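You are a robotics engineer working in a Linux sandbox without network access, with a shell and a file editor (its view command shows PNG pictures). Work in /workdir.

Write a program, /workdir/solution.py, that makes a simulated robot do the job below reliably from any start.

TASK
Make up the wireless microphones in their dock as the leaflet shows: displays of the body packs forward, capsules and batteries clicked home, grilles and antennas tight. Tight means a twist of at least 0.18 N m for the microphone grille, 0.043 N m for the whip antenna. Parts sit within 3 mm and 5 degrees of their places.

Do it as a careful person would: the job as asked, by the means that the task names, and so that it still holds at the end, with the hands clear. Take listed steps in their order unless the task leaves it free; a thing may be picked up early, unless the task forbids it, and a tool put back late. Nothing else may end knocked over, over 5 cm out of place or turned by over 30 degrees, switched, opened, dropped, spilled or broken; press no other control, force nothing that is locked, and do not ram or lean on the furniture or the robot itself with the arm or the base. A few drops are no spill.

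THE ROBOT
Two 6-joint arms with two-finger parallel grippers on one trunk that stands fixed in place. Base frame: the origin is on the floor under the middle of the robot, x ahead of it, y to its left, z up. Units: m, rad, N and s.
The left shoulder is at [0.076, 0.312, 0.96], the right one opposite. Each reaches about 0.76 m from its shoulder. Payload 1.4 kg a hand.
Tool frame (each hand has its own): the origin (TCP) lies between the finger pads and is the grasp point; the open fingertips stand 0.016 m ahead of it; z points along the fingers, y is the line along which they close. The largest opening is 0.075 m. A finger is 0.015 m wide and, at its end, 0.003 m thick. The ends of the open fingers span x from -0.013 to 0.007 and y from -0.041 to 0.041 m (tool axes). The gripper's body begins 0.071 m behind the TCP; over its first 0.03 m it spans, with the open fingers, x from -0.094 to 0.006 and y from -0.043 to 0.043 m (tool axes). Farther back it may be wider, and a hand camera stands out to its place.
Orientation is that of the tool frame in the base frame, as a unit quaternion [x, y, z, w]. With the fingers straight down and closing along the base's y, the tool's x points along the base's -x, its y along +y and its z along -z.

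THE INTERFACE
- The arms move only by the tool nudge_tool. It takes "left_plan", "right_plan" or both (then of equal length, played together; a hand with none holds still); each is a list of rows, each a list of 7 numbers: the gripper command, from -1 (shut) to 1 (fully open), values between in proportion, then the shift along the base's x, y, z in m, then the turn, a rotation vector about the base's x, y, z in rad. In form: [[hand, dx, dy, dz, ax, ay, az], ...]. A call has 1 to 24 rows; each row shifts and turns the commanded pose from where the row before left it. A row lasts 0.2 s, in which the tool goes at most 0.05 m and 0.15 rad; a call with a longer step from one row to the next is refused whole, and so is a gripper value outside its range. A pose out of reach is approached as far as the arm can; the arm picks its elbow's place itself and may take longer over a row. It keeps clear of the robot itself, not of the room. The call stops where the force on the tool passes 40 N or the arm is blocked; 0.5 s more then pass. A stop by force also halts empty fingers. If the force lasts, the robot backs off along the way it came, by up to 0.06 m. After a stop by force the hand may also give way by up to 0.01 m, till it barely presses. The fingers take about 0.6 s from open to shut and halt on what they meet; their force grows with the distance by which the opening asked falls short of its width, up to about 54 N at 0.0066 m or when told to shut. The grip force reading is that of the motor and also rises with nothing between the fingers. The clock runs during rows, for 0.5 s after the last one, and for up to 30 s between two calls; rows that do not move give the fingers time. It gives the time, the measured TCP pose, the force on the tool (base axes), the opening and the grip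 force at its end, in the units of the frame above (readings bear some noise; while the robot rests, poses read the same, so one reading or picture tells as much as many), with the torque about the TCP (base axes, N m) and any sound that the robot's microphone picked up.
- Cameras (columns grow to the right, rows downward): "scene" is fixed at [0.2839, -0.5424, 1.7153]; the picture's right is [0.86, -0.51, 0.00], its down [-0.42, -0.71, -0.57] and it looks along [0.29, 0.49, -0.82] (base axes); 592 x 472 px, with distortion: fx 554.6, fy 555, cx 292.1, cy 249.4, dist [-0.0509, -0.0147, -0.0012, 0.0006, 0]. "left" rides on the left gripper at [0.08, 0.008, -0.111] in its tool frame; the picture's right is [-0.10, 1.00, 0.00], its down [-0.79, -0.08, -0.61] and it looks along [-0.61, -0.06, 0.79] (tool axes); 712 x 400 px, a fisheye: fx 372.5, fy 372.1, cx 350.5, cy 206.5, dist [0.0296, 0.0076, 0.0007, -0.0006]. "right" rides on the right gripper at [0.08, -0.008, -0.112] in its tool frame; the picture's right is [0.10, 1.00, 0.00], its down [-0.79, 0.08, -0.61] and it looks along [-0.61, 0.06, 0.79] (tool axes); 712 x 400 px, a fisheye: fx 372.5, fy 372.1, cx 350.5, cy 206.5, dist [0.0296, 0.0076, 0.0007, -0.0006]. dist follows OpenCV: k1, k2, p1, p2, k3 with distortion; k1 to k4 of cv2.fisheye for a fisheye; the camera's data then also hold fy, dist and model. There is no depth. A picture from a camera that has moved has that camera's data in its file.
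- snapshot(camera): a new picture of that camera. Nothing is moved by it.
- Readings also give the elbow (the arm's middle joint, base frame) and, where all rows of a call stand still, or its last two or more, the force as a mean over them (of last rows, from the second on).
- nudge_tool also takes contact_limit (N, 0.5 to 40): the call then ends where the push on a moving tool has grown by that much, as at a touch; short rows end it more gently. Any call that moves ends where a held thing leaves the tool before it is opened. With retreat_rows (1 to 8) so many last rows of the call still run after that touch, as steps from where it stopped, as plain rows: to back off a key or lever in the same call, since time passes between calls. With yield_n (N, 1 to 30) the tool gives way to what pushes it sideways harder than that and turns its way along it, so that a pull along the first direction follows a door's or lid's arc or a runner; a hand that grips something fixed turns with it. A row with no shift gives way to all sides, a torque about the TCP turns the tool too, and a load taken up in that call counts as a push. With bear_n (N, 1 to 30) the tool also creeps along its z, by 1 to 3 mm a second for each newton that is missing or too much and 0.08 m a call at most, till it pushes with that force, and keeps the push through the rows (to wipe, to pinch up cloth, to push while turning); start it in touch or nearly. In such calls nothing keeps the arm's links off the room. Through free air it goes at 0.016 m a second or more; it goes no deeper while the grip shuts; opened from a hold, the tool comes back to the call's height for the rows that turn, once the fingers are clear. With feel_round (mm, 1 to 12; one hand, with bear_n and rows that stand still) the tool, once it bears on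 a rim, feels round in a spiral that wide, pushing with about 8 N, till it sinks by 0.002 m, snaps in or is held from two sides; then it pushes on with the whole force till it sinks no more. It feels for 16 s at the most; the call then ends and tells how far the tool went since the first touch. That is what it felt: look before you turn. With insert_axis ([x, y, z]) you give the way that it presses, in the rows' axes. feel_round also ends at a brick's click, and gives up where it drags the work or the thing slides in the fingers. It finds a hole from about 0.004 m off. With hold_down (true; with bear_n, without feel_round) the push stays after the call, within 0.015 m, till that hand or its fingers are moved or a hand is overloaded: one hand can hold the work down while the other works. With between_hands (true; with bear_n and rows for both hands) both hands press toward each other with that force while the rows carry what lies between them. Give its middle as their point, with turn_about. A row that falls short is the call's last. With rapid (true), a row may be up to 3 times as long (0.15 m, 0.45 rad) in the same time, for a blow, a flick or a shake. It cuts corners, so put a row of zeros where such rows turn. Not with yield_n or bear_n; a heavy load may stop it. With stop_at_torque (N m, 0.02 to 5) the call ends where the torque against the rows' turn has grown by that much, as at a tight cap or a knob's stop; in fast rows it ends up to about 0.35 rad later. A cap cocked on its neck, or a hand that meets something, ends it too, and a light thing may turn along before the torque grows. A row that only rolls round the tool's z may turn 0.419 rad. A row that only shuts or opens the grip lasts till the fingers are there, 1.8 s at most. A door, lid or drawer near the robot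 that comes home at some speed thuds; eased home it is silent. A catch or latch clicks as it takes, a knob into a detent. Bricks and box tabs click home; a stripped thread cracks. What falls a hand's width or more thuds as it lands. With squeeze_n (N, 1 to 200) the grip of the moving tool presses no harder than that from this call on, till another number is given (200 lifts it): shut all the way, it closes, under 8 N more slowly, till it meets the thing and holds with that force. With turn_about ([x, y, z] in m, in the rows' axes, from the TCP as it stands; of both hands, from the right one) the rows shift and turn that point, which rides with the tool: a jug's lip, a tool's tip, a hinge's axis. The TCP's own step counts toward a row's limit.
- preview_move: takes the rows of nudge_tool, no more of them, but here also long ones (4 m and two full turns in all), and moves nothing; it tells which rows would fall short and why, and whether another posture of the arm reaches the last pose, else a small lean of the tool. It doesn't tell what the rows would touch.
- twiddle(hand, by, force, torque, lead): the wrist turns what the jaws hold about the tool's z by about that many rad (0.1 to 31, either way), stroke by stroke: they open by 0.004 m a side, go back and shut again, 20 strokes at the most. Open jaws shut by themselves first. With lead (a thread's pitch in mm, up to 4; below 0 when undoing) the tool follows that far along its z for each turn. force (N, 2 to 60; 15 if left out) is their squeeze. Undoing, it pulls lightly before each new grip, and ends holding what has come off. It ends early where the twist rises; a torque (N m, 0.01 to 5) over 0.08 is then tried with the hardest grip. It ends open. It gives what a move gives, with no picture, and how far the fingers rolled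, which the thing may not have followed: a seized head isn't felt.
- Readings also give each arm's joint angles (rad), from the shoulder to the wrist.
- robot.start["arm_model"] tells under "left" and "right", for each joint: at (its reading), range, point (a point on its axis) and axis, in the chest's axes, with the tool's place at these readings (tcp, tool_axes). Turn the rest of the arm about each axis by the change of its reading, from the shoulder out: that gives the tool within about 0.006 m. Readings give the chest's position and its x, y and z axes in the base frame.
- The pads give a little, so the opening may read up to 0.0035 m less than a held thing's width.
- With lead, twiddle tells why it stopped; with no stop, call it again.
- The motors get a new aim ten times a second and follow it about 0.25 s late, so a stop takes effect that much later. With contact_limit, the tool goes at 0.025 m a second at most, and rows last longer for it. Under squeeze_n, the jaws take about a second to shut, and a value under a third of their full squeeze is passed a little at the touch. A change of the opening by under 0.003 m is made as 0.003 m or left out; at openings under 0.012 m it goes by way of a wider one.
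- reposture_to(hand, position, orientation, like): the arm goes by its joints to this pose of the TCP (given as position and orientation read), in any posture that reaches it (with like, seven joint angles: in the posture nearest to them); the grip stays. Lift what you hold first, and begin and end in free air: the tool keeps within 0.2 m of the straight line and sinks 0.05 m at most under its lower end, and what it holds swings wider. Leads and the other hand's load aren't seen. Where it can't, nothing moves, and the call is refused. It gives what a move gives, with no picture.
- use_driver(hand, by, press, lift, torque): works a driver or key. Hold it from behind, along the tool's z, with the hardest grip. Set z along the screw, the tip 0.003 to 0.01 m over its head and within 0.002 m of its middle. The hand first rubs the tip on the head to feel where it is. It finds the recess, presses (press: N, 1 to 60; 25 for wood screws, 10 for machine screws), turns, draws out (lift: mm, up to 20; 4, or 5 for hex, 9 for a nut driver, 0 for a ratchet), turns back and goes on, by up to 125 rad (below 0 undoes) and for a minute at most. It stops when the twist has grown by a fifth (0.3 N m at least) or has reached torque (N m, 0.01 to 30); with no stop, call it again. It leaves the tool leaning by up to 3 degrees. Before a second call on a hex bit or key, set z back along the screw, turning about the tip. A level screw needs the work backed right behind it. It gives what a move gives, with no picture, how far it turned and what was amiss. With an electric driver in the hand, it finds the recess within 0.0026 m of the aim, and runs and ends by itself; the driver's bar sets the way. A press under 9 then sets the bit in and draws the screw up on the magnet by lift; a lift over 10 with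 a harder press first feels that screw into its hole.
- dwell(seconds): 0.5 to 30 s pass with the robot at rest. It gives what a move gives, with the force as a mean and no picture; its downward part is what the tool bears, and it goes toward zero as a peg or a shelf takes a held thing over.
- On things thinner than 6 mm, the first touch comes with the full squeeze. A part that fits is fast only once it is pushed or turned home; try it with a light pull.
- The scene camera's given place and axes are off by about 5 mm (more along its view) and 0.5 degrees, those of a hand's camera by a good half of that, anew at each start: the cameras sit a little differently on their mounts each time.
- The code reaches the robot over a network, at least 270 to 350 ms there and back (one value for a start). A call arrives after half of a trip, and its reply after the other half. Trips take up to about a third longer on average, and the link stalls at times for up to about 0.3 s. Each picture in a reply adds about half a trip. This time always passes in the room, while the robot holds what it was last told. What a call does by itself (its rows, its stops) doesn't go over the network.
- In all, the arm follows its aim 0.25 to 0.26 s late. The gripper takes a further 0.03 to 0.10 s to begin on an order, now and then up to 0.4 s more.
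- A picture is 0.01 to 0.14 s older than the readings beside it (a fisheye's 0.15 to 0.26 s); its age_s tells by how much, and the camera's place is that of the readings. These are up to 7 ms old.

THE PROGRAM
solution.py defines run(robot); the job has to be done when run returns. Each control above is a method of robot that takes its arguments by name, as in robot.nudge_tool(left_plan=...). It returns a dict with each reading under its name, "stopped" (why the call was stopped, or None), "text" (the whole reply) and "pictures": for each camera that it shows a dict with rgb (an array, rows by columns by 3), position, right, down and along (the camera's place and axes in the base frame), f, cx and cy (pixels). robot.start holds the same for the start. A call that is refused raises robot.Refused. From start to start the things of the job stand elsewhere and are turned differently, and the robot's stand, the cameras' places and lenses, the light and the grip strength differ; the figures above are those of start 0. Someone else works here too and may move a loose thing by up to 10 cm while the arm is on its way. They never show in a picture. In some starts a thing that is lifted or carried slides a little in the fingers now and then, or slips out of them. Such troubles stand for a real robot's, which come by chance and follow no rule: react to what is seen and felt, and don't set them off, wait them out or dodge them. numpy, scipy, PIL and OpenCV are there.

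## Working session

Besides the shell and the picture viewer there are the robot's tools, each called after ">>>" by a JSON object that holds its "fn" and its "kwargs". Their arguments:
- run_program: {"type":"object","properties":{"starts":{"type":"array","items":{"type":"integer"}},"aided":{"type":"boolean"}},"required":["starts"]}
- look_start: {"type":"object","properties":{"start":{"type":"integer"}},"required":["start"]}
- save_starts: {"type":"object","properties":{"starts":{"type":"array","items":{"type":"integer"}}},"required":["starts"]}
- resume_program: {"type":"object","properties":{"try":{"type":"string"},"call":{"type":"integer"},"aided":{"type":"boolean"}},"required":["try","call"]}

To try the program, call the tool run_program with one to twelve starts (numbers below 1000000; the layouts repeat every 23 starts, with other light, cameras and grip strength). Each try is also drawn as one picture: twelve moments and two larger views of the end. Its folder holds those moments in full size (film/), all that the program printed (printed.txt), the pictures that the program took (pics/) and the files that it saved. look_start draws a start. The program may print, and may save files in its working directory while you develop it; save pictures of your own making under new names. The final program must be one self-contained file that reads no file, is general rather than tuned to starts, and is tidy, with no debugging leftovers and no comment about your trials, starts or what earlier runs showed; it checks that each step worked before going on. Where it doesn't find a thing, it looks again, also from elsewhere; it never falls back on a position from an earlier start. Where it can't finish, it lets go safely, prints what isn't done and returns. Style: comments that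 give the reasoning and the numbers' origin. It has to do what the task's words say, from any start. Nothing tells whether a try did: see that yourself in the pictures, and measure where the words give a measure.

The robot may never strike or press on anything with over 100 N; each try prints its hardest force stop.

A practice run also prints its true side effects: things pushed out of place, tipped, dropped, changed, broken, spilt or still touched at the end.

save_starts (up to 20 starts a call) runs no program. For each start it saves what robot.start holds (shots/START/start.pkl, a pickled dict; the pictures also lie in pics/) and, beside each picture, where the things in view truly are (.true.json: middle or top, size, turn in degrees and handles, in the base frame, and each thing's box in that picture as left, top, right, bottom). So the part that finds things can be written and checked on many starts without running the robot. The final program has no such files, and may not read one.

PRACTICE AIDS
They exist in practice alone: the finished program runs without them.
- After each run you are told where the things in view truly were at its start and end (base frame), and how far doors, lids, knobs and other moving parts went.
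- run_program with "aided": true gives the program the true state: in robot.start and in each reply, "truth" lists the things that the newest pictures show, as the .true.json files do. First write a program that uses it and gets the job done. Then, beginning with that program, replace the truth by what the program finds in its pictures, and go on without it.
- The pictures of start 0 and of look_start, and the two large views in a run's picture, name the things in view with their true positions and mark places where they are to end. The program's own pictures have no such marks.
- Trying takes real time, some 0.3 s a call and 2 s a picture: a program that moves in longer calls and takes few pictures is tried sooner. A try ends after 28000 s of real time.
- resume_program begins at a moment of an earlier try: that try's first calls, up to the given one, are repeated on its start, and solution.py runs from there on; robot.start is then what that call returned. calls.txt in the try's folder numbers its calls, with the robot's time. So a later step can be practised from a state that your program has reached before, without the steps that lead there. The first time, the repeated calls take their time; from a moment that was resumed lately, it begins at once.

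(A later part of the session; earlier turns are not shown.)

```bash
cd /workdir && python3 - <<'E'
s=open('src/e_world.py').read()
s=s.replace("def room(self, arm, q, opening, load=None, instead=None):","def room(self, arm, q, opening, load=None, instead=None, low=False):")
s=s.replace("""        poses that they will have by then, or to None.
""","""        poses that they will have by then, or to None. With `low`, nearness to the table counts less:
        fingertips that brush it do no harm.
""")
s=s.replace("""        distance = np.minimum(self.table_distance(points) - thick, far)
""","""        distance = self.table_distance(points) - thick
        distance = np.minimum((distance - 0.7 * MM) * 3 if low else distance, far)
""")
open('src/e_world.py','w').write(s)
E
cat > src/f_plan.py <<'E'


# ----------------------------------------------------------------------------
# Choosing grasps. A part goes to its seat in one grasp if some grasp fits both
# where it lies and where it belongs; else it is put down on the way, turned or
# nearer the other arm, and taken anew.
# ----------------------------------------------------------------------------
TILTS = np.r_[-120:0:15, 0:40:10, 40:80:5, 80:140:10] * DEG
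APPROACH_GAP, RELEASE_GAP = 16 * MM, 8 * MM  # opening beyond the part's width
BACK_OFF = 60 * MM
NO = np.inf


class Grasps:
    """Tool poses in a part's frame. Each family is (azimuths, width, heights, contacts).

    The jaws close square to the part's length; the tool tilts from that length by any of TILTS.
    A height is (mm up the part, cost); a contact is (x, z, cost), the spot on the pads that takes it.
    """

    def __init__(self, *families):
        rows = [(shift(0, 0, height * MM) @ leaning(azimuth * DEG, tilt) @ shift(-x * MM, 0, -z * MM),
                 width * MM, dear + shallow)
                for azimuths, width, heights, contacts in families
                for azimuth in azimuths for height, dear in heights for x, z, shallow in contacts for tilt in TILTS]
        self.T, self.width, self.cost = (np.array(column) for column in zip(*rows))


DEEP, SHALLOW, TIP = (0, 2, 0.0), (1.5, 8, 0.3), (2, 11.5, 0.7)
PACK_GRASPS = Grasps(((90, 270), 64, ((62, 0.3), (72, 0.5)), (DEEP, SHALLOW)),
                     ((0, 180), 32, ((58, 0.0), (70, 0.1)), (DEEP,)))
RING_GRASPS = Grasps(((0,), 35, ((6.5, 0), (8, 0.3), (9.5, 0.8)), (TIP,)))
GRASPS = {
    HANDLE: Grasps(((0,), 33, ((75, 0.1), (95, 0.0), (115, 0.3)), ((0, 3, 0.0), SHALLOW))),
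    RED_RING: RING_GRASPS, BLUE_RING: RING_GRASPS,
    CAPSULE: Grasps(((0,), 20, ((15, 0), (18, 0.3)), (DEEP, (1.5, 9, 0.2), TIP))),
    GRILLE: Grasps(((0,), 47, ((33, 0),), (DEEP, SHALLOW))),
    BLACK_PACK: PACK_GRASPS, BEIGE_PACK: PACK_GRASPS,
    ANTENNA: Grasps(((0,), 12.8, ((22, 0), (26, 0.2)), (DEEP, SHALLOW, TIP))),
    BATTERY: Grasps(((90, 270), 36, ((42, 0.2), (52, 0)), (SHALLOW, TIP, (2.5, 13, 1.0))),
                    ((0, 180), 14, ((52, 0),), (SHALLOW,))),
}
ROUND = (HANDLE, RED_RING, BLUE_RING, CAPSULE, GRILLE, ANTENNA)


def lying(height_mm, rise=0.0):
    """A part on its side with its top along x, its middle over the origin left to `resting`."""
    return shift(0, 0, height_mm * MM) @ rot_y(np.pi / 2 - rise)


# How each part may safely be put down on the way. The handle's taper lifts its top a little.
UPRIGHT = np.eye(4)
RESTS = {HANDLE: [lying(15, 2 / 137)], CAPSULE: [lying(10), UPRIGHT], ANTENNA: [lying(6.4)],
         BATTERY: [lying(7) @ rot_z(np.pi / 2), lying(7) @ rot_z(-np.pi / 2)]}


def resting(shape, rest, xy, heading):
    """The pose of a part that rests in this way with its middle over a point of the table."""
    middle = place(rest, shape.centre)
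    return shift(xy[0], xy[1], TABLE_Z) @ rot_z(heading) @ shift(-middle[0], -middle[1], 0) @ rest


def alike(shape, T):
    """The poses that can't be told from T, as far as jaws that close level can use them."""
    if shape is BATTERY:
        return T @ rot_z(np.array([0, np.pi]))
    if shape not in ROUND:
        return T[None]
    if abs(T[2, 2]) > 0.9:
        return T @ rot_z(np.arange(0, 360, 10) * DEG)
    return T @ rot_z(np.arctan2(T[2, 1], T[2, 0]) + np.array([0, np.pi]))


def strain(q):
    """The cost of a posture: joints near their ends, an elbow nearly straight, a wrist bent far sideways."""
    room = joint_room(q)
    cost = 2.5 * np.exp(-np.maximum(room, 0) / 0.12) + 0.8 * np.exp(-np.maximum(q[..., 2] - ELBOW_BEND, 0) / 0.3)
    return np.where((room > 0.05) & (q[..., 2] > ELBOW_BEND + 0.12), cost + 0.35 * q[..., 4] ** 2, NO)


class Station:
    """A pose of a part with the cost of each arm, equivalent pose and grasp there.

    Reach is cheap to reckon and done at once; room is looked at only when a plan wants the station.
    """

    def __init__(self, world, thing, T, lift, gap, toll=0.0):
        self.world, self.thing, self.T, self.gap, self.checked = world, thing, T, gap, False
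        self.grasps, self.poses = GRASPS[thing.shape], alike(thing.shape, T)
        tools = self.poses[:, None] @ self.grasps.T
        stops = np.array([tools, tools @ shift(0, 0, -BACK_OFF), shift(0, 0, lift) @ tools])
        # The jaws have to close level and come from above or from the side.
        usable = (np.abs(tools[..., 2, 1]) < 0.3) & (tools[..., 2, 2] < 0.2)
        self.q = np.zeros((2, 3) + usable.shape + (6,))
        self.cost = np.full((2,) + usable.shape, NO)
        for a, arm in enumerate(world.arms):
            q = arm.joints(stops[:, usable])
            self.q[a][:, usable] = q
            self.cost[a][usable] = strain(q).max(0) + toll

    def check(self):
        for a, arm in enumerate(self.world.arms):
            for stop, where in enumerate((self.T, self.T, None)):
                v, g = np.nonzero(np.isfinite(self.cost[a]))
                for part in (slice(k, k + 200) for k in range(0, len(v), 200)):
                    room = self.world.room(arm, self.q[a, stop, v[part], g[part]], self.grasps.width[g[part]] + self.gap,
                                           instead={self.thing: where}, low=True)
                    self.cost[a, v[part], g[part]] += np.where(
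                        room > 0.5 * MM, (3, 2, 1)[stop] * np.exp(-np.abs(room) / (3.5 * MM)), NO)
        self.checked = True

    def best(self):
        return self.cost.min(1)

    def pose_for(self, a, g):
        return self.poses[self.cost[a, :, g].argmin()]


def plan_legs(start, goal, stops):
    """The cheapest chain of (arm index, grasp index, from, to) between two stations, or None."""
    start.check()
    goal.check()
    grasp_cost = start.grasps.cost
    while True:
        via = np.array([stop.best() for stop in stops]).reshape((len(stops),) + start.best().shape)
        # holding[n][arm, grasp]: the cost of having the part in that grasp after putting it down n times
        holding, came = [start.best() + grasp_cost], []
        for _ in range(3 if stops else 0):
            arriving = (holding[-1] + via).reshape(len(stops), -1)
            leaving = arriving.min(1)[:, None, None] + via + grasp_cost
            came.append((leaving.argmin(0), arriving.argmin(1)))
            holding.append(leaving.min(0))
        totals = np.array(holding) + goal.best()
        if not np.isfinite(totals.min()):
            return None
        n, a, g = np.unravel_index(totals.argmin(), totals.shape)
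        legs, to = [], goal
        for stop_for, grasp_for in reversed(came[:n]):
            s = stop_for[a, g]
            legs.insert(0, (a, g, stops[s], to))
            to, (a, g) = stops[s], np.unravel_index(grasp_for[s], via.shape[1:])
        legs.insert(0, (a, g, start, to))
        unchecked = [leg[3] for leg in legs if not leg[3].checked]
        if not unchecked:
            return legs
        for stop in unchecked:
            stop.check()
E
cat > dev/dbg.py <<'E'


# ---------------- development helpers (not in the final program) ----------------
import pickle, time, os
np.set_printoptions(precision=1, suppress=True, linewidth=200)
TRUE_SHAPES = {'charging dock': DOCK, 'parts holder': HOLDER, 'microphone handle': HANDLE, 'red channel ring': RED_RING,
               'blue channel ring': BLUE_RING, 'microphone capsule': CAPSULE, 'microphone grille': GRILLE, 'whip antenna': ANTENNA,
               'slim battery': BATTERY, 'black body pack': BLACK_PACK, 'beige body pack': BEIGE_PACK, 'leaflet': LEAFLET}
def true_pose(t):
    shape = TRUE_SHAPES[t['name']]; yaw = t['yaw'] * DEG
    if shape is LEAFLET: return shift(*t['centre'][:2], TABLE_Z) @ rot_z(yaw) @ shift(0, -0.0965, 0)
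    if t['tilt'] < 20:
        return shift(*t['centre'][:2], t['foot_top_z'][0]) @ rot_z(yaw) @ shift(-shape.centre[0], -shape.centre[1], 0)
    return resting(shape, RESTS[shape][0], t['centre'], yaw + {HANDLE: 90, CAPSULE: 0, BATTERY: -90, ANTENNA: 0}[shape] * DEG)
def things_from_truth(world, truth):
    for t in truth:
        if t['name'] in TRUE_SHAPES and not any(x.shape is TRUE_SHAPES[t['name']] and np.linalg.norm(x.middle[:2] - t['centre'][:2]) < .02 + .1*(x.shape is LEAFLET) for x in world.things):
            world.things.append(Thing(world, TRUE_SHAPES[t['name']], true_pose(t), RESTING * [2, 2, 1, 1, 1, 2]))
def overlay(view, bodies, count, scale=2):
    im = cv2.resize(view.rgb, None, fx=scale, fy=scale, interpolation=cv2.INTER_CUBIC)
    e = Edges(view, bodies, range(count), 2.5)
    if len(e.owner):
        for u in (view.project(e.points(bodies)) + 0.5) * scale - 0.5:
            cv2.circle(im, (int(round(u[0] * 8)), int(round(u[1] * 8))), 5, (255, 255, 0), -1, cv2.LINE_8, 3)
    return im[::-1, ::-1] if view.fisheye else im
class Spy:
    """Wraps the robot: logs calls."""
    def __init__(s, robot): s.r = robot; s.start = robot.start; s.Refused = robot.Refused; s.n = 0; s.truth = robot.start.get('truth'); s.log = []; s.t = 0
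    def __getattr__(s, name):
        def call(**kw):
            r = getattr(s.r, name)(**kw); s.n += 1
            if name == 'snapshot': s.truth = r.get('truth'); s.picture = r['pictures'][kw['camera']]
            s.log.append((name, kw, {k: v for k, v in r.items() if k != 'pictures'}))
            s.t = r.get('time', s.t)
            extra = [l for l in r['text'].split('\n') if not l.startswith(('time', 'left_', 'right_', 'chest', 'taken'))]
            if name != 'snapshot' and (r['stopped'] or any(w in r['text'] for w in ('sound', 'short', 'heard', 'click'))): print('   [%d] %s' % (s.n, ' | '.join(extra)[:400]))
            return r
        return call
LOOKS = [0]
_look = World.look
def look_logged(self, arm, view=None):
    t0 = time.process_time(); seen = _look(self, arm, view); LOOKS[0] += 1; k = LOOKS[0]; view = self.view
    bodies = [(t.shape, t.T) for t in self.things] + arm.bodies()[::-1] + self.other(arm).bodies()
    os.makedirs('ov', exist_ok=True)
    cv2.imwrite('ov/%03d.jpg' % k, overlay(view, bodies, len(self.things) + 2)[..., ::-1])
    pickle.dump(dict(picture=self.robot.picture, T=view.T, bodies=[(s.name, T) for s, T in bodies], truth=self.robot.truth, width=arm.width, side=arm.side), open('ov/%03d.pkl' % k, 'wb'))
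    bad = ['%s %.0f/%.2f' % (f.shape.name, n, a) for f, (n, a) in seen.items() if n > 8 and a < 0.6]
    print('   look %d [%d] %s %.1fs' % (k, self.robot.n, arm.side, time.process_time() - t0), 'poor:' + ', '.join(bad) if bad else '')
    return seen
World.look = look_logged
def vs_truth(world, thing):
    c = [t for t in world.robot.truth or [] if TRUE_SHAPES.get(t['name']) is thing.shape]
    if not c: return 'no truth'
    t = min(c, key=lambda t: np.linalg.norm(t['centre'] - thing.middle))
    return 'true %s c=%s z=%s yaw %s tilt %s; est-true %s' % (thing.name, t['centre'], t['foot_top_z'], t['yaw'], t['tilt'], (thing.middle - t['centre']) * 1e3)
E
cat > dev/offline.py <<'E'
# offline world from a saved start
import sys,pickle,json,glob
sys.path[:0]=['dev']
def load(*extra):
    G={}
    src=''.join(open(f).read() for f in sorted(glob.glob('/workdir/src/[a-y]_*.py'))+['/workdir/dev/dbg.py',*extra])
    open('/tmp/all.py','w').write(src); exec(compile(src,'/tmp/all.py','exec'),G); G['World'].look=G['_look']; return G
class Fake:
    class Refused(Exception): pass
    def __init__(s,n):
        s.start=pickle.load(open(f'/workdir/shots/{n}/start.pkl','rb'))
        s.truth=[t for c in ('scene','left','right') for t in json.load(open(f'/workdir/shots/{n}/pics/000_{c}.true.json'))['things']]
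E
cat > dev/t3.py <<'E'
from offline import *
globals().update(load())
print([len(s) for s in FINGER_SKINS],len(PALM_SKIN),len(HANDLE.skin),len(BLACK_PACK.skin))
for run in ('007_start17','007_start0'):
    n=int(run.split('start')[1]); r=Fake(n); w=World(r); things_from_truth(w,r.truth)
    L=[e for e in pickle.load(open(f'runs/{run}/log.pkl','rb')) if 's' in e and e.get('cp') is not None]
    for k,e in enumerate(L):
        arm=w.arms[e['h']=='right']; arm.take(e['r']); lag=joints_for(arm.side,pose(e['cR'],e['cp']))-arm.q; arm.lean=np.tanh(lag/.003)
        p=e['s']['pictures'][arm.side]; arm.set_read(camera_pose(p)@inverse(arm.mount)); v=View(p,arm.camera.T)
        T0=arm.T; t0=time.time(); seen=w.look(arm,v)
        if k%25<6 or k%4==0: print(k,arm.side,'%.2fs'%(time.time()-t0),gap(arm.T,T0)*1e3,' '.join('%s %.0f/%.2f'%(f.shape.name[:7],n,a) for f,(n,a) in seen.items() if n>8 and a<.7))
    for arm in w.arms: print(arm.side,[str(w.estimate.x[s]*1e3) for s in (arm.base.slot,arm.offset,arm.backlash,arm.sag,arm.tip,arm.camera.slot)])
    print(np.array([(t.middle-min(r.truth,key=lambda u:np.linalg.norm(u['centre']-t.middle))['centre'])*1e3 for t in w.things]).T)
    break
E
python3 dev/t3.py
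```

```text
[72, 80] 58 100 189
0 right 0.20s [ -0.9   2.5   2.9  -5.6 -44.9   9. ] grille 39/0.69 grille 9/0.44
1 right 0.09s [ 0.   1.2 -1.3  3.7  4.2  4.5] beige p 158/0.67 grille 58/0.68 grille 52/0.46 holder 177/0.47 finger 44/0.66
2 right 0.02s [ 0.  -0.4  0.5 -3.  -0.5 -1.3] 
3 right 0.05s [-0.1  0.1 -0.2 -2.9  2.7  3.3] grille 50/0.52 holder 162/0.49 finger 50/0.68
4 right 0.09s [ 0.7 -0.3  0.4  1.6  0.2  6.4] grille 57/0.62 grille 53/0.41 battery 39/0.61 holder 169/0.51 finger 39/0.67
5 right 0.07s [ 0.2 -0.5 -0.2 -1.2  0.3 -2.5] grille 68/0.42 finger 34/0.58
8 right 0.07s [-0.4  0.3 -0.5 -0.8  3.3  0.4] grille 58/0.49 antenna 13/0.31 finger 44/0.61
12 right 0.04s [-0.3  0.7  0.1 -1.   0.9  4. ] grille 15/0.27 finger 23/0.55
16 right 0.04s [-0.2  0.3  0.5 -0.4 -0.1  2. ] grille 62/0.42 finger 37/0.63
20 right 0.04s [ 0.   0.1 -0.3  1.3  0.5 -0.5] grille 57/0.49 holder 148/0.44
24 right 0.03s [-0.4 -0.6  0.4 -0.8  0.3  0.9] grille 49/0.52 grille 47/0.56 holder 129/0.51
25 right 0.02s [-0.  -0.4  0.2 -0.7 -0.   0.1] 
26 left 0.05s [-2.1  2.6  0.9 33.4 30.  -3.8] 
27 left 0.12s [-3.2 -4.5 -2.  -2.5 -1.3 -1.2] grille 61/0.39 grille 42/0.34 holder 97/0.57 finger 51/0.61
28 left 0.09s [ 0.1  0.2 -0.8  3.8  0.7 -1.2] grille 52/0.37 grille 40/0.40 holder 66/0.61
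29 left 0.02s [-0.7 -0.8  1.8 -5.8 -3.5 -1.9] grille 13/0.46 finger 20/0.61
30 left 0.08s [ 0.4 -0.8 -0.2  2.   3.  -0. ] beige p 67/0.69 grille 58/0.31 grille 42/0.42 battery 82/0.69 battery 11/0.28 holder 75/0.63
32 left 0.07s [ 0.   0.2 -0.5  1.1  1.1 -0.9] grille 55/0.27 grille 12/0.23 holder 74/0.60 finger 43/0.67
36 left 0.04s [ 0.9 -0.3  0.4  0.4 -2.  -0.3] holder 36/0.60 finger 49/0.64
40 left 0.05s [ 0.6  0.8  0.6  0.8 -0.9  1.2] capsule 23/0.65 grille 24/0.30 holder 12/0.25 finger 31/0.54
44 left 0.04s [0.3 0.3 0.1 1.  0.2 2.4] grille 37/0.39 holder 37/0.56 finger 40/0.59
48 left 0.05s [-0.2  0.7 -0.4  0.4  0.6  1.8] grille 53/0.38 grille 40/0.42 holder 27/0.48 finger 51/0.65
50 left 0.05s [-0.4  0.3  0.1  0.7  1.6  0.3] black p 18/0.54 grille 39/0.42 grille 26/0.44 holder 14/0.14
51 left 0.06s [-0.1 -0.7 -0.1 -0.2  0.9 -1.4] grille 53/0.41 grille 37/0.45 holder 52/0.54 finger 42/0.64
left ['[ 0.8 -1.5  1.2  2.5 -0.1 -3.5]', '[-6.9 13.2  0.6  9.8 38.5  6.5]', '[-2.  -0.6 -0.2 -0.  -1.5 -1.1]', '[  0.   10.9  -1.6  64.8 122.5   0. ]', '[-1.4  0.5  0.2  1.6 19.3 -0.2]', '[  3.2  -0.9  -1.3   0.2 -22.5 -10.5]']
right ['[-10.7   1.4  -0.3  -0.3  -5.8   0.2]', '[ -1.   11.2   2.6 -34.8  -1.1 -40.2]', '[-2.2 -0.4 -0.2 -0.1 -1.  -0.8]', '[  0.   21.8 -17.3  45.  123.7   0. ]', '[-1.5  0.3  0.6  1.7 14.3 -0.6]', '[  6.3   2.9   1.7   2.1 -18.8  24.7]']
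[[-0.6 -1.1 -0.1  0.7 -0.8  1.2 -0.8  0.   1.3 -0.4 -4.9 -0.1  0.1  0.6  1.5  2.9]
 [ 0.7  0.8  0.1  1.7 -0.  -1.2 -0.7  1.   1.5  1.4 -1.7 -0.1 -0.6 -0.4 -1.2 -0.2]
 [ 0.3  0.3 -0.5 -0.  -0.4  0.3  0.1  0.1  0.3  0.  -0.2  1.  -0.3  0.7 -0.5 -0.2]]
```

```bash
cd /workdir && cat > dev/t4.py <<'E'
from offline import *
globals().update(load())
r=Fake(17); w=World(r); things_from_truth(w,r.truth); out=[]
for run in ('007_start17','009_start17'):
    L=[e for e in pickle.load(open(f'runs/{run}/log.pkl','rb')) if 's' in e and e.get('cp') is not None]
    print(run,len(L))
    for k,e in enumerate(L):
        arm=w.arms[e['h']=='right']; arm.take(e['r']); lag=joints_for(arm.side,pose(e['cR'],e['cp']))-arm.q; arm.lean=np.tanh(lag/.003)
        p=e['s']['pictures'][arm.side]; arm.set_read(camera_pose(p)@inverse(arm.mount)); v=View(p,arm.camera.T)
        seen=w.look(arm,v)
        out.append(dict(picture=p,T=v.T,bodies=[(t.shape.name,t.T) for t in w.things]+[(s.name,T) for s,T in arm.bodies()],side=arm.side,width=arm.width))
pickle.dump(out,open('dev/posed17.pkl','wb'))
E
python3 dev/t4.py
cat > dev/crops.py <<'E'
# crops.py SOURCE name count size : closest views of a shape, with overlay and without
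from offline import *
globals().update(load())
SHAPES={s.name:s for s in list(TRUE_SHAPES.values())+[PALM]}
def bodies_of(e):
    f=iter(FINGERS*2); return [(next(f) if n=='finger' else SHAPES[n],T) for n,T in e['bodies']]
def entries(src):
    if src.endswith('.pkl'): return pickle.load(open(src,'rb'))
    return [pickle.load(open(f,'rb')) for f in sorted(glob.glob(sorted(glob.glob(f'runs/{src}*'))[-1]+'/ov/*.pkl'))]
def crop(e,i,size,radius=None,centre=None):
    v=View(e['picture'],e['T']); B=bodies_of(e); s,T=B[i]; c=place(T,s.centre if centre is None else centre); u=v.project(c); rad=(radius or s.radius)*1.1/np.linalg.norm(c-v.eye)*372
    k=size/(2*rad); M=np.array([[-k,0,size/2+k*u[0]],[0,-k,size/2+k*u[1]]]); im=cv2.warpAffine(v.rgb,M,(size,size),flags=cv2.INTER_CUBIC)
    im=(255*(im/255.)**0.75).astype(np.uint8); ed=Edges(v,B,[i],max(7/k,1))
    if len(ed.owner):
        for p in v.project(ed.points(B))@M[:,:2].T+M[:,2]: cv2.circle(im,(int(p[0]*8),int(p[1]*8)),6,(255,255,0),-1,cv2.LINE_8,3)
    return im
if __name__=='__main__':
    E=entries(sys.argv[1]); count,size=int(sys.argv[2]),int(sys.argv[3]); rows=[]
    for name in sys.argv[4:]:
        c=[]
        for e in E:
            v=View(e['picture'],e['T'])
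            for i,(s,T) in enumerate(bodies_of(e)):
                if s.name==name and v.shows(v.project(place(T,s.centre)),50): c.append((np.linalg.norm(place(T,s.centre)-v.eye),e,i))
        c.sort(key=lambda x:x[0]); rows.append(np.hstack([crop(e,i,size) for d,e,i in c[:count]]))
    cv2.imwrite('view/a.png',np.vstack(rows)[...,::-1])
E
python3 dev/crops.py dev/posed17.pkl 4 400 grille holder
```

```text
007_start17 52
009_start17 0
```

View /workdir/view/a.png

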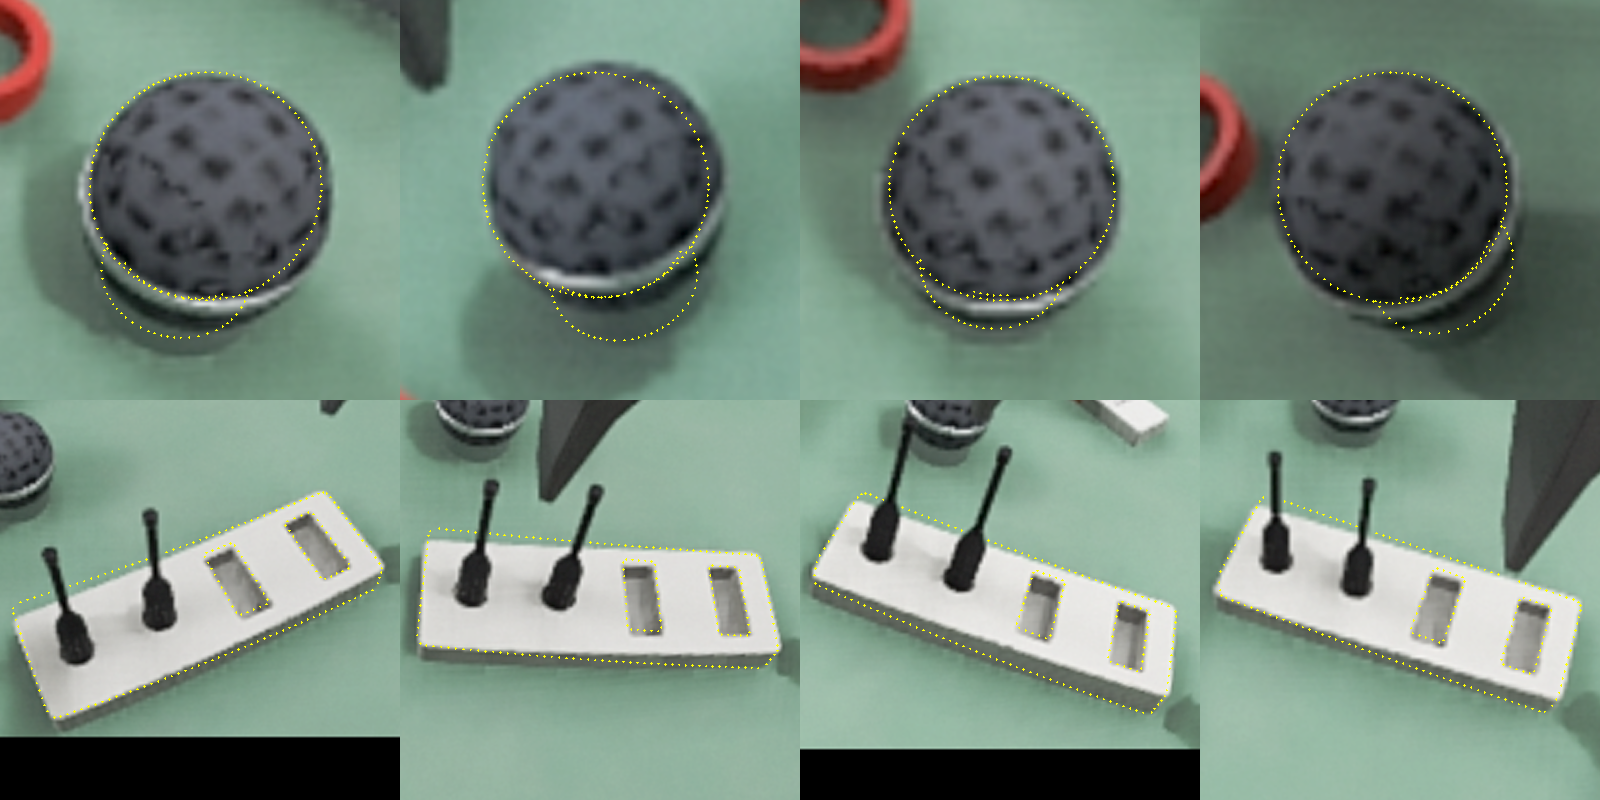

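```bash
cd /workdir && python3 - <<'E'
s=open('src/b_shapes.py').read()
s=s.replace('''def block(half_x, half_y, corner, z0, z1, colour, at=(0, 0), bevel=0.0, **options):
    levels = [(bevel, z0), (0, z0 + bevel), (0, z1 - bevel), (bevel, z1)] if bevel else [(0, z0), (0, z1)]
    corners = [loop(half_x - b, half_y - b, corner - b, z, at, 3) for b, z in levels]
    return Solid(np.vstack(corners), colour, (corner, 0), **options)
''','''def block(half_x, half_y, corner, z0, z1, colour, **options):
    corners = [loop(half_x, half_y, corner, z, steps=3) for z in (z0, z1)]
    return Solid(np.vstack(corners), colour, (corner, 0), **options)
''').replace(', bevel=2','').replace(', bevel=1','')
open('src/b_shapes.py','w').write(s)
s=open('src/c_vision.py').read()
s=s.replace('''        self.loosen(slot, spread)

    def loosen(self, slot, spread):
        self.cov[slot, slot] += np.diag(np.square(spread))
''','''        self.loosen(slot, spread)

    def loosen(self, slot, spread):
        self.cov[slot, slot] += np.diag(np.square(spread)) if np.ndim(spread) == 1 else spread @ spread.T
''')
s=s.replace('''    def put(self, parent, local, spread):
        self.parent, self.origin = parent, local
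        self.estimate.reset(self.slot, spread)

    def hang_on(self, parent, spread):
        """Change the parent and stay in place."""
        self.put(parent, inverse(parent.T) @ self.T if parent else self.T, spread)

    def loosen(self, spread):
        self.estimate.loosen(self.slot, spread)
''','''    def put(self, parent, local, spread, pivot=None):
        self.parent, self.origin = parent, local
        self.estimate.reset(self.slot, np.zeros(6))
        self.loosen(spread, pivot)

    def hang_on(self, parent, spread):
        """Change the parent and stay in place."""
        self.put(parent, inverse(parent.T) @ self.T if parent else self.T, spread)

    def loosen(self, spread, pivot=None):
        """Add doubt. Its turns go about `pivot` (in the parent's frame), else about the shape's middle."""
        if pivot is None:
            pivot = place(self.local, self.shape.centre if self.shape else np.zeros(3))
        self.estimate.loosen(self.slot, adjoint(np.eye(3), pivot - self.local[:3, 3]) * spread)
''')
s=s.replace("(0.72 + 0.28 * solid","(0.66 + 0.34 * solid")
open('src/c_vision.py','w').write(s)
s=open('src/e_world.py').read()
a=s.index("    def look(self"); b=s.index("    def table_distance")
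s=s[:a]+'''    def look(self, arm, view=None):
        """Take a picture and fit the estimate to it. Gives (edge length, share found) for each thing in view.

        A thing that fits poorly may have been nudged or caught on a wrong edge, so it gets a second try with
        more play. Whatever still isn't where it should be is left out, and the rest fitted again.
        """
        view, estimate = view or self.snap(arm), self.estimate
        for frame, sign in zip(self.fingers[arm], (-1, 1)):
            frame.put(arm, shift(0, sign * arm.width / 2, 0), spread_of((0.2, 0.6, 0.2), 0.1))
        frames = [thing for thing in self.things if self.in_view(view, thing)]
        for thing in frames:
            thing.shake(0.12)
        frames += self.fingers[arm]
        screens = arm.bodies()[:1] + self.other(arm).bodies()
        start, seen, retried = estimate.x.copy(), {}, False
        while frames:
            cov, length, agreed = fit_edges(view, arm.camera, frames, screens, SLACK)
            seen.update(zip(frames, zip(length, agreed)))
            poor = [f for f in frames if isinstance(f, Thing) and seen[f][0] > 15 and seen[f][1] < 0.6]
            wrong = [f for f in frames if seen[f][0] > 0 and seen[f][1] < 0.45]
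            if not wrong and (retried or not poor):
                estimate.cov = cov
                break
            estimate.x = start.copy()
            if poor and not retried:
                for thing in poor:
                    thing.shake(2.5)
            else:
                screens += [(f.shape, f.T) for f in wrong]
                frames = [f for f in frames if f not in wrong]
            retried = True
        view.T = arm.camera.T
        self.view, self.seen = view, seen
        return seen

'''+s[b:]
s=s.replace('''        self.name, self.seated = shape.name, False
''','''        self.name, self.seated = shape.name, False
        self.freedom, self.pivot = RESTING, None

    def rest_on(self, parent, local, freedom, pivot=None):
        """Set the pose, with the spread by which the thing can move there."""
        self.freedom, self.pivot = freedom, pivot
        self.put(parent, local, freedom, pivot)

    def shake(self, share):
        self.loosen(share * self.freedom, self.pivot)
''').replace("RESTING = spread_of((1.0, 1.0, 0.2), (0.2, 0.2, 1.5))","RESTING = spread_of((1.0, 1.0, 0.05), (0.05, 0.05, 1.0))")
open('src/e_world.py','w').write(s)
E
cat > src/g_skills.py <<'E'


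# ----------------------------------------------------------------------------
# Handling
# ----------------------------------------------------------------------------
IN_HAND = spread_of((1.2, 0.4, 1.2), (0.6, 1.5, 0.6))  # the jaws fix y; a part can slide and rock between them


class Trouble(Exception):
    """A step didn't go as planned; look again and start it anew."""


class Hands:
    def __init__(self, world):
        self.world = world

    def travel(self, arm, q, opening=None):
        """Go to a posture by a clear way, with the other arm parked."""
        world = self.world
        if opening is not None and abs(opening - arm.width) > 2 * MM:
            arm.open_to(opening)
        route = world.route(arm, q, arm.width)
        if route is None:
            raise Trouble('no clear way for the %s arm' % arm.side)
        arm.follow(route)

    def park(self, arm):
        if np.abs(arm.goal - arm.home).max() > 0.1:
            self.travel(arm, arm.home)

    def see(self, arm, *things):
        seen = self.world.look(arm)
        for thing in things:
            length, share = seen.get(thing, (0, 0))
            if length < 8 or share < 0.45:
                raise Trouble('the %s is not where it was thought to be' % thing.name)

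    def pick(self, arm, thing, taken_as, index, squeeze, lift):
        """Grasp a thing. `taken_as` is the one among its like poses that the grasp refers to."""
        grasps = GRASPS[thing.shape]
        grasp, width = grasps.T[index], grasps.width[index]
        thing.origin = thing.origin @ inverse(thing.T) @ taken_as
        self.park(self.world.other(arm))
        self.travel(arm, arm.joints(thing.T @ grasp @ shift(0, 0, -BACK_OFF)), min(width + APPROACH_GAP, WIDEST))
        self.see(arm, thing)
        near = thing.T @ grasp @ shift(0, 0, -0.022)
        arm.follow(arm.line(near), speed=0.6)
        arm.settle(near, 2 * MM, 2 * MM)
        self.see(arm, thing)
        arm.follow(arm.line(thing.T @ grasp), speed=0.4)
        arm.settle(thing.T @ grasp, 1 * MM, 1 * MM)
        arm.shut(squeeze)
        print('   shut: width %.1f (want %.1f)' % (arm.width * 1e3, width * 1e3), 'miss', gap(arm.T, thing.T @ grasp) * 1e3)
        if not -5 * MM < arm.width - width < 3 * MM:
            raise Trouble('the jaws did not close on the %s' % thing.name)
        # Closing centres the part and turns it square to the pads; the rest stays as it lay.
        miss = gap(inverse(arm.T) @ thing.T @ grasp, np.eye(4)) * [1, 0, 1, 0, 1, 0]
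        thing.rest_on(arm, small_move(miss) @ inverse(grasp), IN_HAND, np.zeros(3))
        arm.load = thing
        arm.follow(arm.line(shift(0, 0, lift) @ arm.T), speed=0.4)
        self.see(arm, thing)
        print('   in hand', gap(thing.local @ grasp, np.eye(4)) * 1e3, 'width %.1f' % (arm.width * 1e3))

    def tool_for(self, arm, T):
        """The tool pose that gives the held thing the pose T."""
        return T @ inverse(arm.load.local)

    def let_go(self, arm, parent, freedom, local=None):
        thing = arm.load
        thing.rest_on(parent, (inverse(parent.T) if parent else np.eye(4)) @ thing.T if local is None else local, freedom)
        arm.load = None
        arm.open_to(min(arm.width + RELEASE_GAP + 2 * MM, WIDEST))
        arm.follow(arm.line(arm.T @ shift(0, 0, -BACK_OFF), arm.T), speed=0.5)

    def put_down(self, arm, T):
        thing = arm.load
        self.travel(arm, arm.joints(self.tool_for(arm, shift(0, 0, 0.03) @ T)))
        self.see(arm, thing)
        above = self.tool_for(arm, shift(0, 0, 0.006) @ T)
        arm.follow(arm.line(above), speed=0.4)
        arm.settle(above, 2 * MM, 2 * MM)
        arm.follow(arm.line(self.tool_for(arm, shift(0, 0, -0.003) @ T)), speed=0.2, free=False)
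        print('   put down', gap(thing.T, T) * 1e3)
        self.let_go(arm, None, RESTING, shift(*(thing.T - T)[:2, 3], 0) @ T)
        thing.shake(2)
        self.see(arm, thing)

    def spots(self, thing):
        """Free places on the table, spread over where the arms work best."""
        grid = np.stack(np.meshgrid(np.arange(0.3, 0.62, 0.02), np.arange(-0.6, 0.61, 0.02), [TABLE_Z + 0.008]), -1).reshape(-1, 3)
        free = np.min([t.shape.distance(place(inverse(t.T), grid)) for t in self.world.things if t is not thing], 0)
        free = free - thing.shape.radius
        grid, free = grid[free > 0.025], free[free > 0.025]
        free = np.where(grid[:, 0] > 0.40, free, 0)
        wanted = [(0.36, 0), (0.48, 0)] + [(x, s * y) for s in (1, -1) for x, y in ((0.36, 0.17), (0.34, 0.36), (0.48, 0.2), (0.46, 0.44), (0.58, 0.32))]
        picks = {np.argmin(np.linalg.norm(grid[:, :2] - w, axis=1) - 2 * np.minimum(free, 0.06) + (free == 0)) for w in wanted}
        return grid[sorted(picks), :2]

    def fetch(self, thing, seat, entry, squeeze, lift=0.03):
        """Get a thing into a hand that can seat it. Gives that arm and the seat's pose for its grasp."""
        world, shape = self.world, thing.shape
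        for _ in range(5):
            stops = [Station(world, thing, resting(shape, rest, xy, heading), 0.03, APPROACH_GAP, toll=1.2)
                     for xy in self.spots(thing) for rest in RESTS.get(shape, [UPRIGHT])
                     for heading in ([0] if shape in ROUND and rest is UPRIGHT else np.arange(0, 360, 20) * DEG)]
            legs = plan_legs(Station(world, thing, thing.T, lift, APPROACH_GAP),
                             Station(world, thing, seat(), entry + 0.02, RELEASE_GAP), stops)
            if legs is None:
                raise Trouble('no grasp brings the %s to its place' % thing.name)
            for a, g, start, end in legs:
                print('  leg', world.arms[a].side, 'tilt %.0f' % (TILTS[g % len(TILTS)] / DEG), 'g', g, 'cost %.1f %.1f' % (start.best()[a, g], end.best()[a, g]), 'to', end.T[:3, 3] * 1e3)
            a, g, start, end = legs[0]
            arm = world.arms[a]
            self.pick(arm, thing, start.pose_for(a, g), g, squeeze, lift)
            if len(legs) == 1:
                return arm, inverse(end.T) @ end.pose_for(a, g)
            self.put_down(arm, end.pose_for(a, g))
        raise Trouble('the %s took too many grasps' % thing.name)

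    def line_up(self, arm, seat, entry, across):
        """Bring the held thing's foot just over the mouth of its seat, `entry` above the seat itself."""
        thing = arm.load
        foot = thing.local[:3, 3]
        self.travel(arm, arm.joints(self.tool_for(arm, seat() @ shift(0, 0, entry + 0.02))))
        self.see(arm, thing)
        arm.follow(arm.line(self.tool_for(arm, seat() @ shift(0, 0, entry + 0.005))), speed=0.3)
        for _ in range(4):
            arm.settle(self.tool_for(arm, seat() @ shift(0, 0, entry + 0.005)), across, 2 * MM, foot)
            self.see(arm, thing)
            miss = gap(thing.T, seat() @ shift(0, 0, entry + 0.005))
            print('   line up', miss * 1e3)
            if np.hypot(*miss[:2]) < 1.3 * across:
                break
E
cat > dev/x3.py <<'E'
def probe(arm, seat, heights, **kw):
    thing = arm.load
    for h in heights:
        said = arm.follow(arm.line(H.tool_for(arm, seat() @ shift(0, 0, h * MM))), speed=0.25, free=False, rest=2, **kw)
        print('   aim %.0f at' % h, gap(thing.T, seat()) * 1e3, 'F', arm.force, 'w %.1f' % (arm.width * 1e3))
def run(robot):
    global H
    robot = Spy(robot); w = World(robot); H = Hands(w); things_from_truth(w, robot.truth)
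    try:
        for arm, s in zip(w.arms, (1, -1)):
            for hd, r, z, t, roll in ((-0.5, 0.36, 0.97, 15, 0), (-0.55, 0.45, 0.96, 35, -0.5), (0.1, 0.42, 0.95, 25, -0.7), (-0.6, 0.54, 0.93, 50, 0.1)):
                T = shift(BASE[arm.side][0] + r * np.cos(hd), BASE[arm.side][1] + s * r * np.sin(hd), z) @ leaning(s * (hd + roll), t * DEG)
                H.travel(arm, arm.joints(T)); v = w.snap(arm); things_from_truth(w, robot.truth); w.look(arm, v)
            H.park(arm)
        dock = w.all(DOCK)[0]; handle = w.all(HANDLE)[0]
        for t in w.things: print(vs_truth(w, t)) if t.shape in (DOCK, HANDLE) else 0
        base = lambda: dock.T @ shift(SOCKETS[0][0] * MM, SOCKETS[0][1] * MM, 0.016)
        arm, spin = H.fetch(handle, base, 0.03, 40)
        seat = lambda: base() @ spin
        H.line_up(arm, seat, 0.03, 1 * MM); print(vs_truth(w, handle))
        probe(arm, seat, (24, 14, 6, 0, -6, -12, -18))
        H.let_go(arm, dock, spread_of((1, 1, 5), (1, 1, 0.1))); w.look(arm); print(vs_truth(w, handle), handle.local[:3, 2:].T * 1e3)
        for shape, z, entry, sq, hs in ((RED_RING, 137, 18, 15, (13, 8, 3, 0, -4)), (CAPSULE, 155, 8, 30, (4, 0, -4, -8))):
            thing = min(w.all(shape), key=lambda t: -t.middle[1])
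            base = lambda: handle.T @ shift(0, 0, z * MM)
            arm, spin = H.fetch(thing, base, entry * MM, sq)
            seat = lambda: base() @ spin
            H.line_up(arm, seat, entry * MM, 0.5 * MM); print(vs_truth(w, thing))
            probe(arm, seat, hs)
            if shape is CAPSULE:
                for f in (5, 10, 15, 20, 25): print('push', f); probe(arm, seat, (0,), push=(-f * UP, seat()[:3, 3]))
                w.look(arm); print(vs_truth(w, thing))
                arm.follow([arm.joints(arm.T)], free=False)
            H.let_go(arm, handle, spread_of((1, 1, 2), (1, 1, 0.1))); w.look(arm); print(vs_truth(w, thing), thing.local[:3, 2:].T * 1e3)
        H.park(arm)
    finally:
        pickle.dump(robot.log, open('log.pkl', 'wb'))
E
cat > dev/build.sh <<'E'
#!/bin/sh
cd /workdir; cat src/[a-y]_*.py dev/dbg.py "$@" > solution.py; python3 -m py_compile solution.py
E
chmod +x dev/build.sh; dev/build.sh dev/x3.py
cat > dev/t5.py <<'E'
from offline import *
globals().update(load())
r=Fake(17); w=World(r); things_from_truth(w,r.truth); H=Hands(w)
dock = w.all(DOCK)[0]; thing = w.all(HANDLE)[0]; shape=thing.shape; t0=time.time()
stops = [Station(w, thing, resting(shape, rest, xy, heading), 0.03, APPROACH_GAP, toll=1.2) for xy in H.spots(thing) for rest in RESTS.get(shape, [UPRIGHT]) for heading in ([0] if shape in ROUND and rest is UPRIGHT else np.arange(0, 360, 20) * DEG)]
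print(len(stops),time.time()-t0)
legs = plan_legs(Station(w, thing, thing.T, .03, APPROACH_GAP),Station(w, thing, dock.T@shift(-.122,.008,.016), .05, RELEASE_GAP), stops)
print(time.time()-t0)
for a,g,start,end in legs: print(a,g,TILTS[g%len(TILTS)]/DEG,start.best()[a,g],end.best()[a,g]); q=start.q[a,1,start.cost[a,:,g].argmin(),g]; print(q, w.route(w.arms[a],q,.05),time.time()-t0)
E
python3 dev/t5.py
```

```text
126 0.1973416805267334
0.45943546295166016
0 99 90.0 0.5142981294574395 1.9024730220368546
[-0.2  0.9  1.1  1.1 -0.  -0.1] [array([-0.2,  0.9,  1.1,  1.1, -0. , -0.1])] 0.46965813636779785
```

>>> {"fn": "run_program", "kwargs": {"starts": [17], "aided": true}}

```text
start 17: the program crashed; ended at 165 s after 108 calls; force stops 0; side effects: radio capsule1 is still touched; picture: runs/013_start17/film.png
truly, at the start (base frame, m): charging dock middle [0.605, -0.018, 0.765], turned -88.0 degrees; microphone handle middle [0.477, 0.207, 0.758], turned -93.0 degrees; red channel ring middle [0.472, -0.031, 0.748], turned -81.0 degrees; microphone handle middle [0.658, 0.235, 0.758], turned -102.0 degrees; blue channel ring middle [0.409, 0.045, 0.748], turned 44.0 degrees; black body pack middle [0.696, -0.288, 0.786], turned -70.0 degrees; beige body pack middle [0.439, -0.49, 0.786], turned 59.0 degrees; microphone capsule middle [0.484, 0.026, 0.752], turned 101.0 degrees; microphone grille middle [0.455, -0.103, 0.77], turned -102.0 degrees; microphone capsule middle [0.458, 0.137, 0.752], turned 41.0 degrees; microphone grille middle [0.598, -0.286, 0.77], turned -166.0 degrees; whip antenna middle [0.489, -0.281, 0.788], turned -90.0 degrees; slim battery middle [0.422, -0.199, 0.749], turned -32.0 degrees; whip antenna middle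 [0.488, -0.321, 0.788], turned -90.0 degrees; slim battery middle [0.69, -0.389, 0.749], turned 143.0 degrees; parts holder middle [0.488, -0.343, 0.75], turned -90.0 degrees
truly, at the end (base frame, m): charging dock middle [0.605, -0.018, 0.765], turned -88.0 degrees; microphone handle middle [0.609, 0.105, 0.834], turned -151.0 degrees; red channel ring middle [0.608, 0.105, 0.893], turned -56.0 degrees; microphone handle middle [0.658, 0.235, 0.758], turned -102.0 degrees; blue channel ring middle [0.409, 0.045, 0.748], turned 44.0 degrees; black body pack middle [0.696, -0.288, 0.786], turned -70.0 degrees; beige body pack middle [0.439, -0.49, 0.786], turned 59.0 degrees; microphone capsule middle [0.484, 0.026, 0.752], turned 101.0 degrees; microphone grille middle [0.455, -0.103, 0.77], turned -102.0 degrees; microphone capsule middle [0.608, 0.105, 0.921], turned 161.0 degrees; microphone grille middle [0.598, -0.286, 0.77], turned -166.0 degrees; whip antenna middle [0.489, -0.281, 0.788], turned -90.0 degrees; slim battery middle [0.422, -0.199, 0.749], turned -32.0 degrees; whip antenna middle [0.488, -0.321, 0.788], turned -90.0 degrees; slim battery middle [0.69, -0.389, 0.749], turned 143.0 degrees; leaflet middle [0.895, 0.056, 0.875], turned -79.0 degrees
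7, 0.899] yaw -56.0 tilt 0; est-true [-0.1  0.5  0.9] [[-11.8 -15.  999.8]
 [  0.8   1.2 136.8]]
  leg left tilt 80 g 72 cost 0.5 0.9 to [607.6 105.6 906.1]
   look 24 [86] left 0.1s poor:handle 43/0.30
   look 25 [89] left 0.1s 
   shut: width 19.6 (want 20.0) miss [-1.3 -0.8 -0.5 -2.3  4.9  2.8]
   look 26 [93] left 0.1s 
   in hand [-0.6  0.1 -2.7 -0.5 38.9  1.8] width 19.6
   look 27 [95] left 0.1s poor:finger 15/0.50
   look 28 [99] left 0.1s poor:finger 15/0.52
   line up [-0.1 -0.   1.6 -1.1  0.4 -3.1]
true capsule c=[0.609, 0.104, 0.933] z=[0.92, 0.947] yaw 161.0 tilt 3; est-true [-2.4  1.2 -0.1]
   aim 4 at [ 1.  -1.1  5.6 -1.8 -9.1  1.9] F [-0.3  0.6  0.6] w 19.6
   aim 0 at [  1.5  -1.6   3.7  -4.7 -17.7   2.5] F [-1.   0.4  2.8] w 19.6
   aim -4 at [  2.7  -0.9   3.8  -6.3 -25.2   2.7] F [-1.3 -0.4  1.9] w 19.6
   aim -8 at [  3.9  -0.8   3.6 -11.2 -35.7   2.8] F [-1.7  0.6  3.5] w 19.6
push 5
   aim 0 at [ 0.8  0.2  0.9  0.3 -6.2  0. ] F [ 1.  -1.2  3.9] w 19.6
push 10
   aim 0 at [-0.8  0.6 -2.6  4.3 -1.  -0.2] F [ 0.8 -0.4  7.7] w 19.6
push 15
   aim 0 at [-2.3 -0.2 -5.9  3.3 11.4 -0. ] F [-0.4 -1.  11.5] w 19.6
push 20
   [107] left joints allow a turn about the tool's z of: [2.094, -2.094] | heard: snap
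   aim 0 at [ -4.5   0.9 -11.5   6.   25.3   0.4] F [ 0.  -0.2 16.5] w 19.6
push 25
   [108] left joints allow a turn about the tool's z of: [1.92, -1.92] | stops so far: 1 | stopped in row 5 (left hand): the arm was blocked; the commanded pose is now the measured one
Traceback (most recent call last):
  File "solution.py", line 1360, in run
    for f in (5, 10, 15, 20, 25): print('push', f); probe(arm, seat, (0,), push=(-f * UP, seat()[:3, 3]))
                                                    ~~~~~^^^^^^^^^^^^^^^^^^^^^^^^^^^^^^^^^^^^^^^^^^^^^^^^
  File "solution.py", line 1333, in probe
    said = arm.follow(arm.line(H.tool_for(arm, seat() @ shift(0, 0, h * MM))), speed=0.25, free=False, rest=2, **kw)
  File "solution.py", line 784, in follow
    said = self.play_rows(self.rows(path, speed, push) + [[self.grip] + [0.0] * 6] * rest)
  File "solution.py", line 779, in play_rows
    raise Stopped(reply['stopped'])
<run_path>.Stopped: stopped in row 5 (left hand): the arm was blocked; the commanded pose is now the measured one
```

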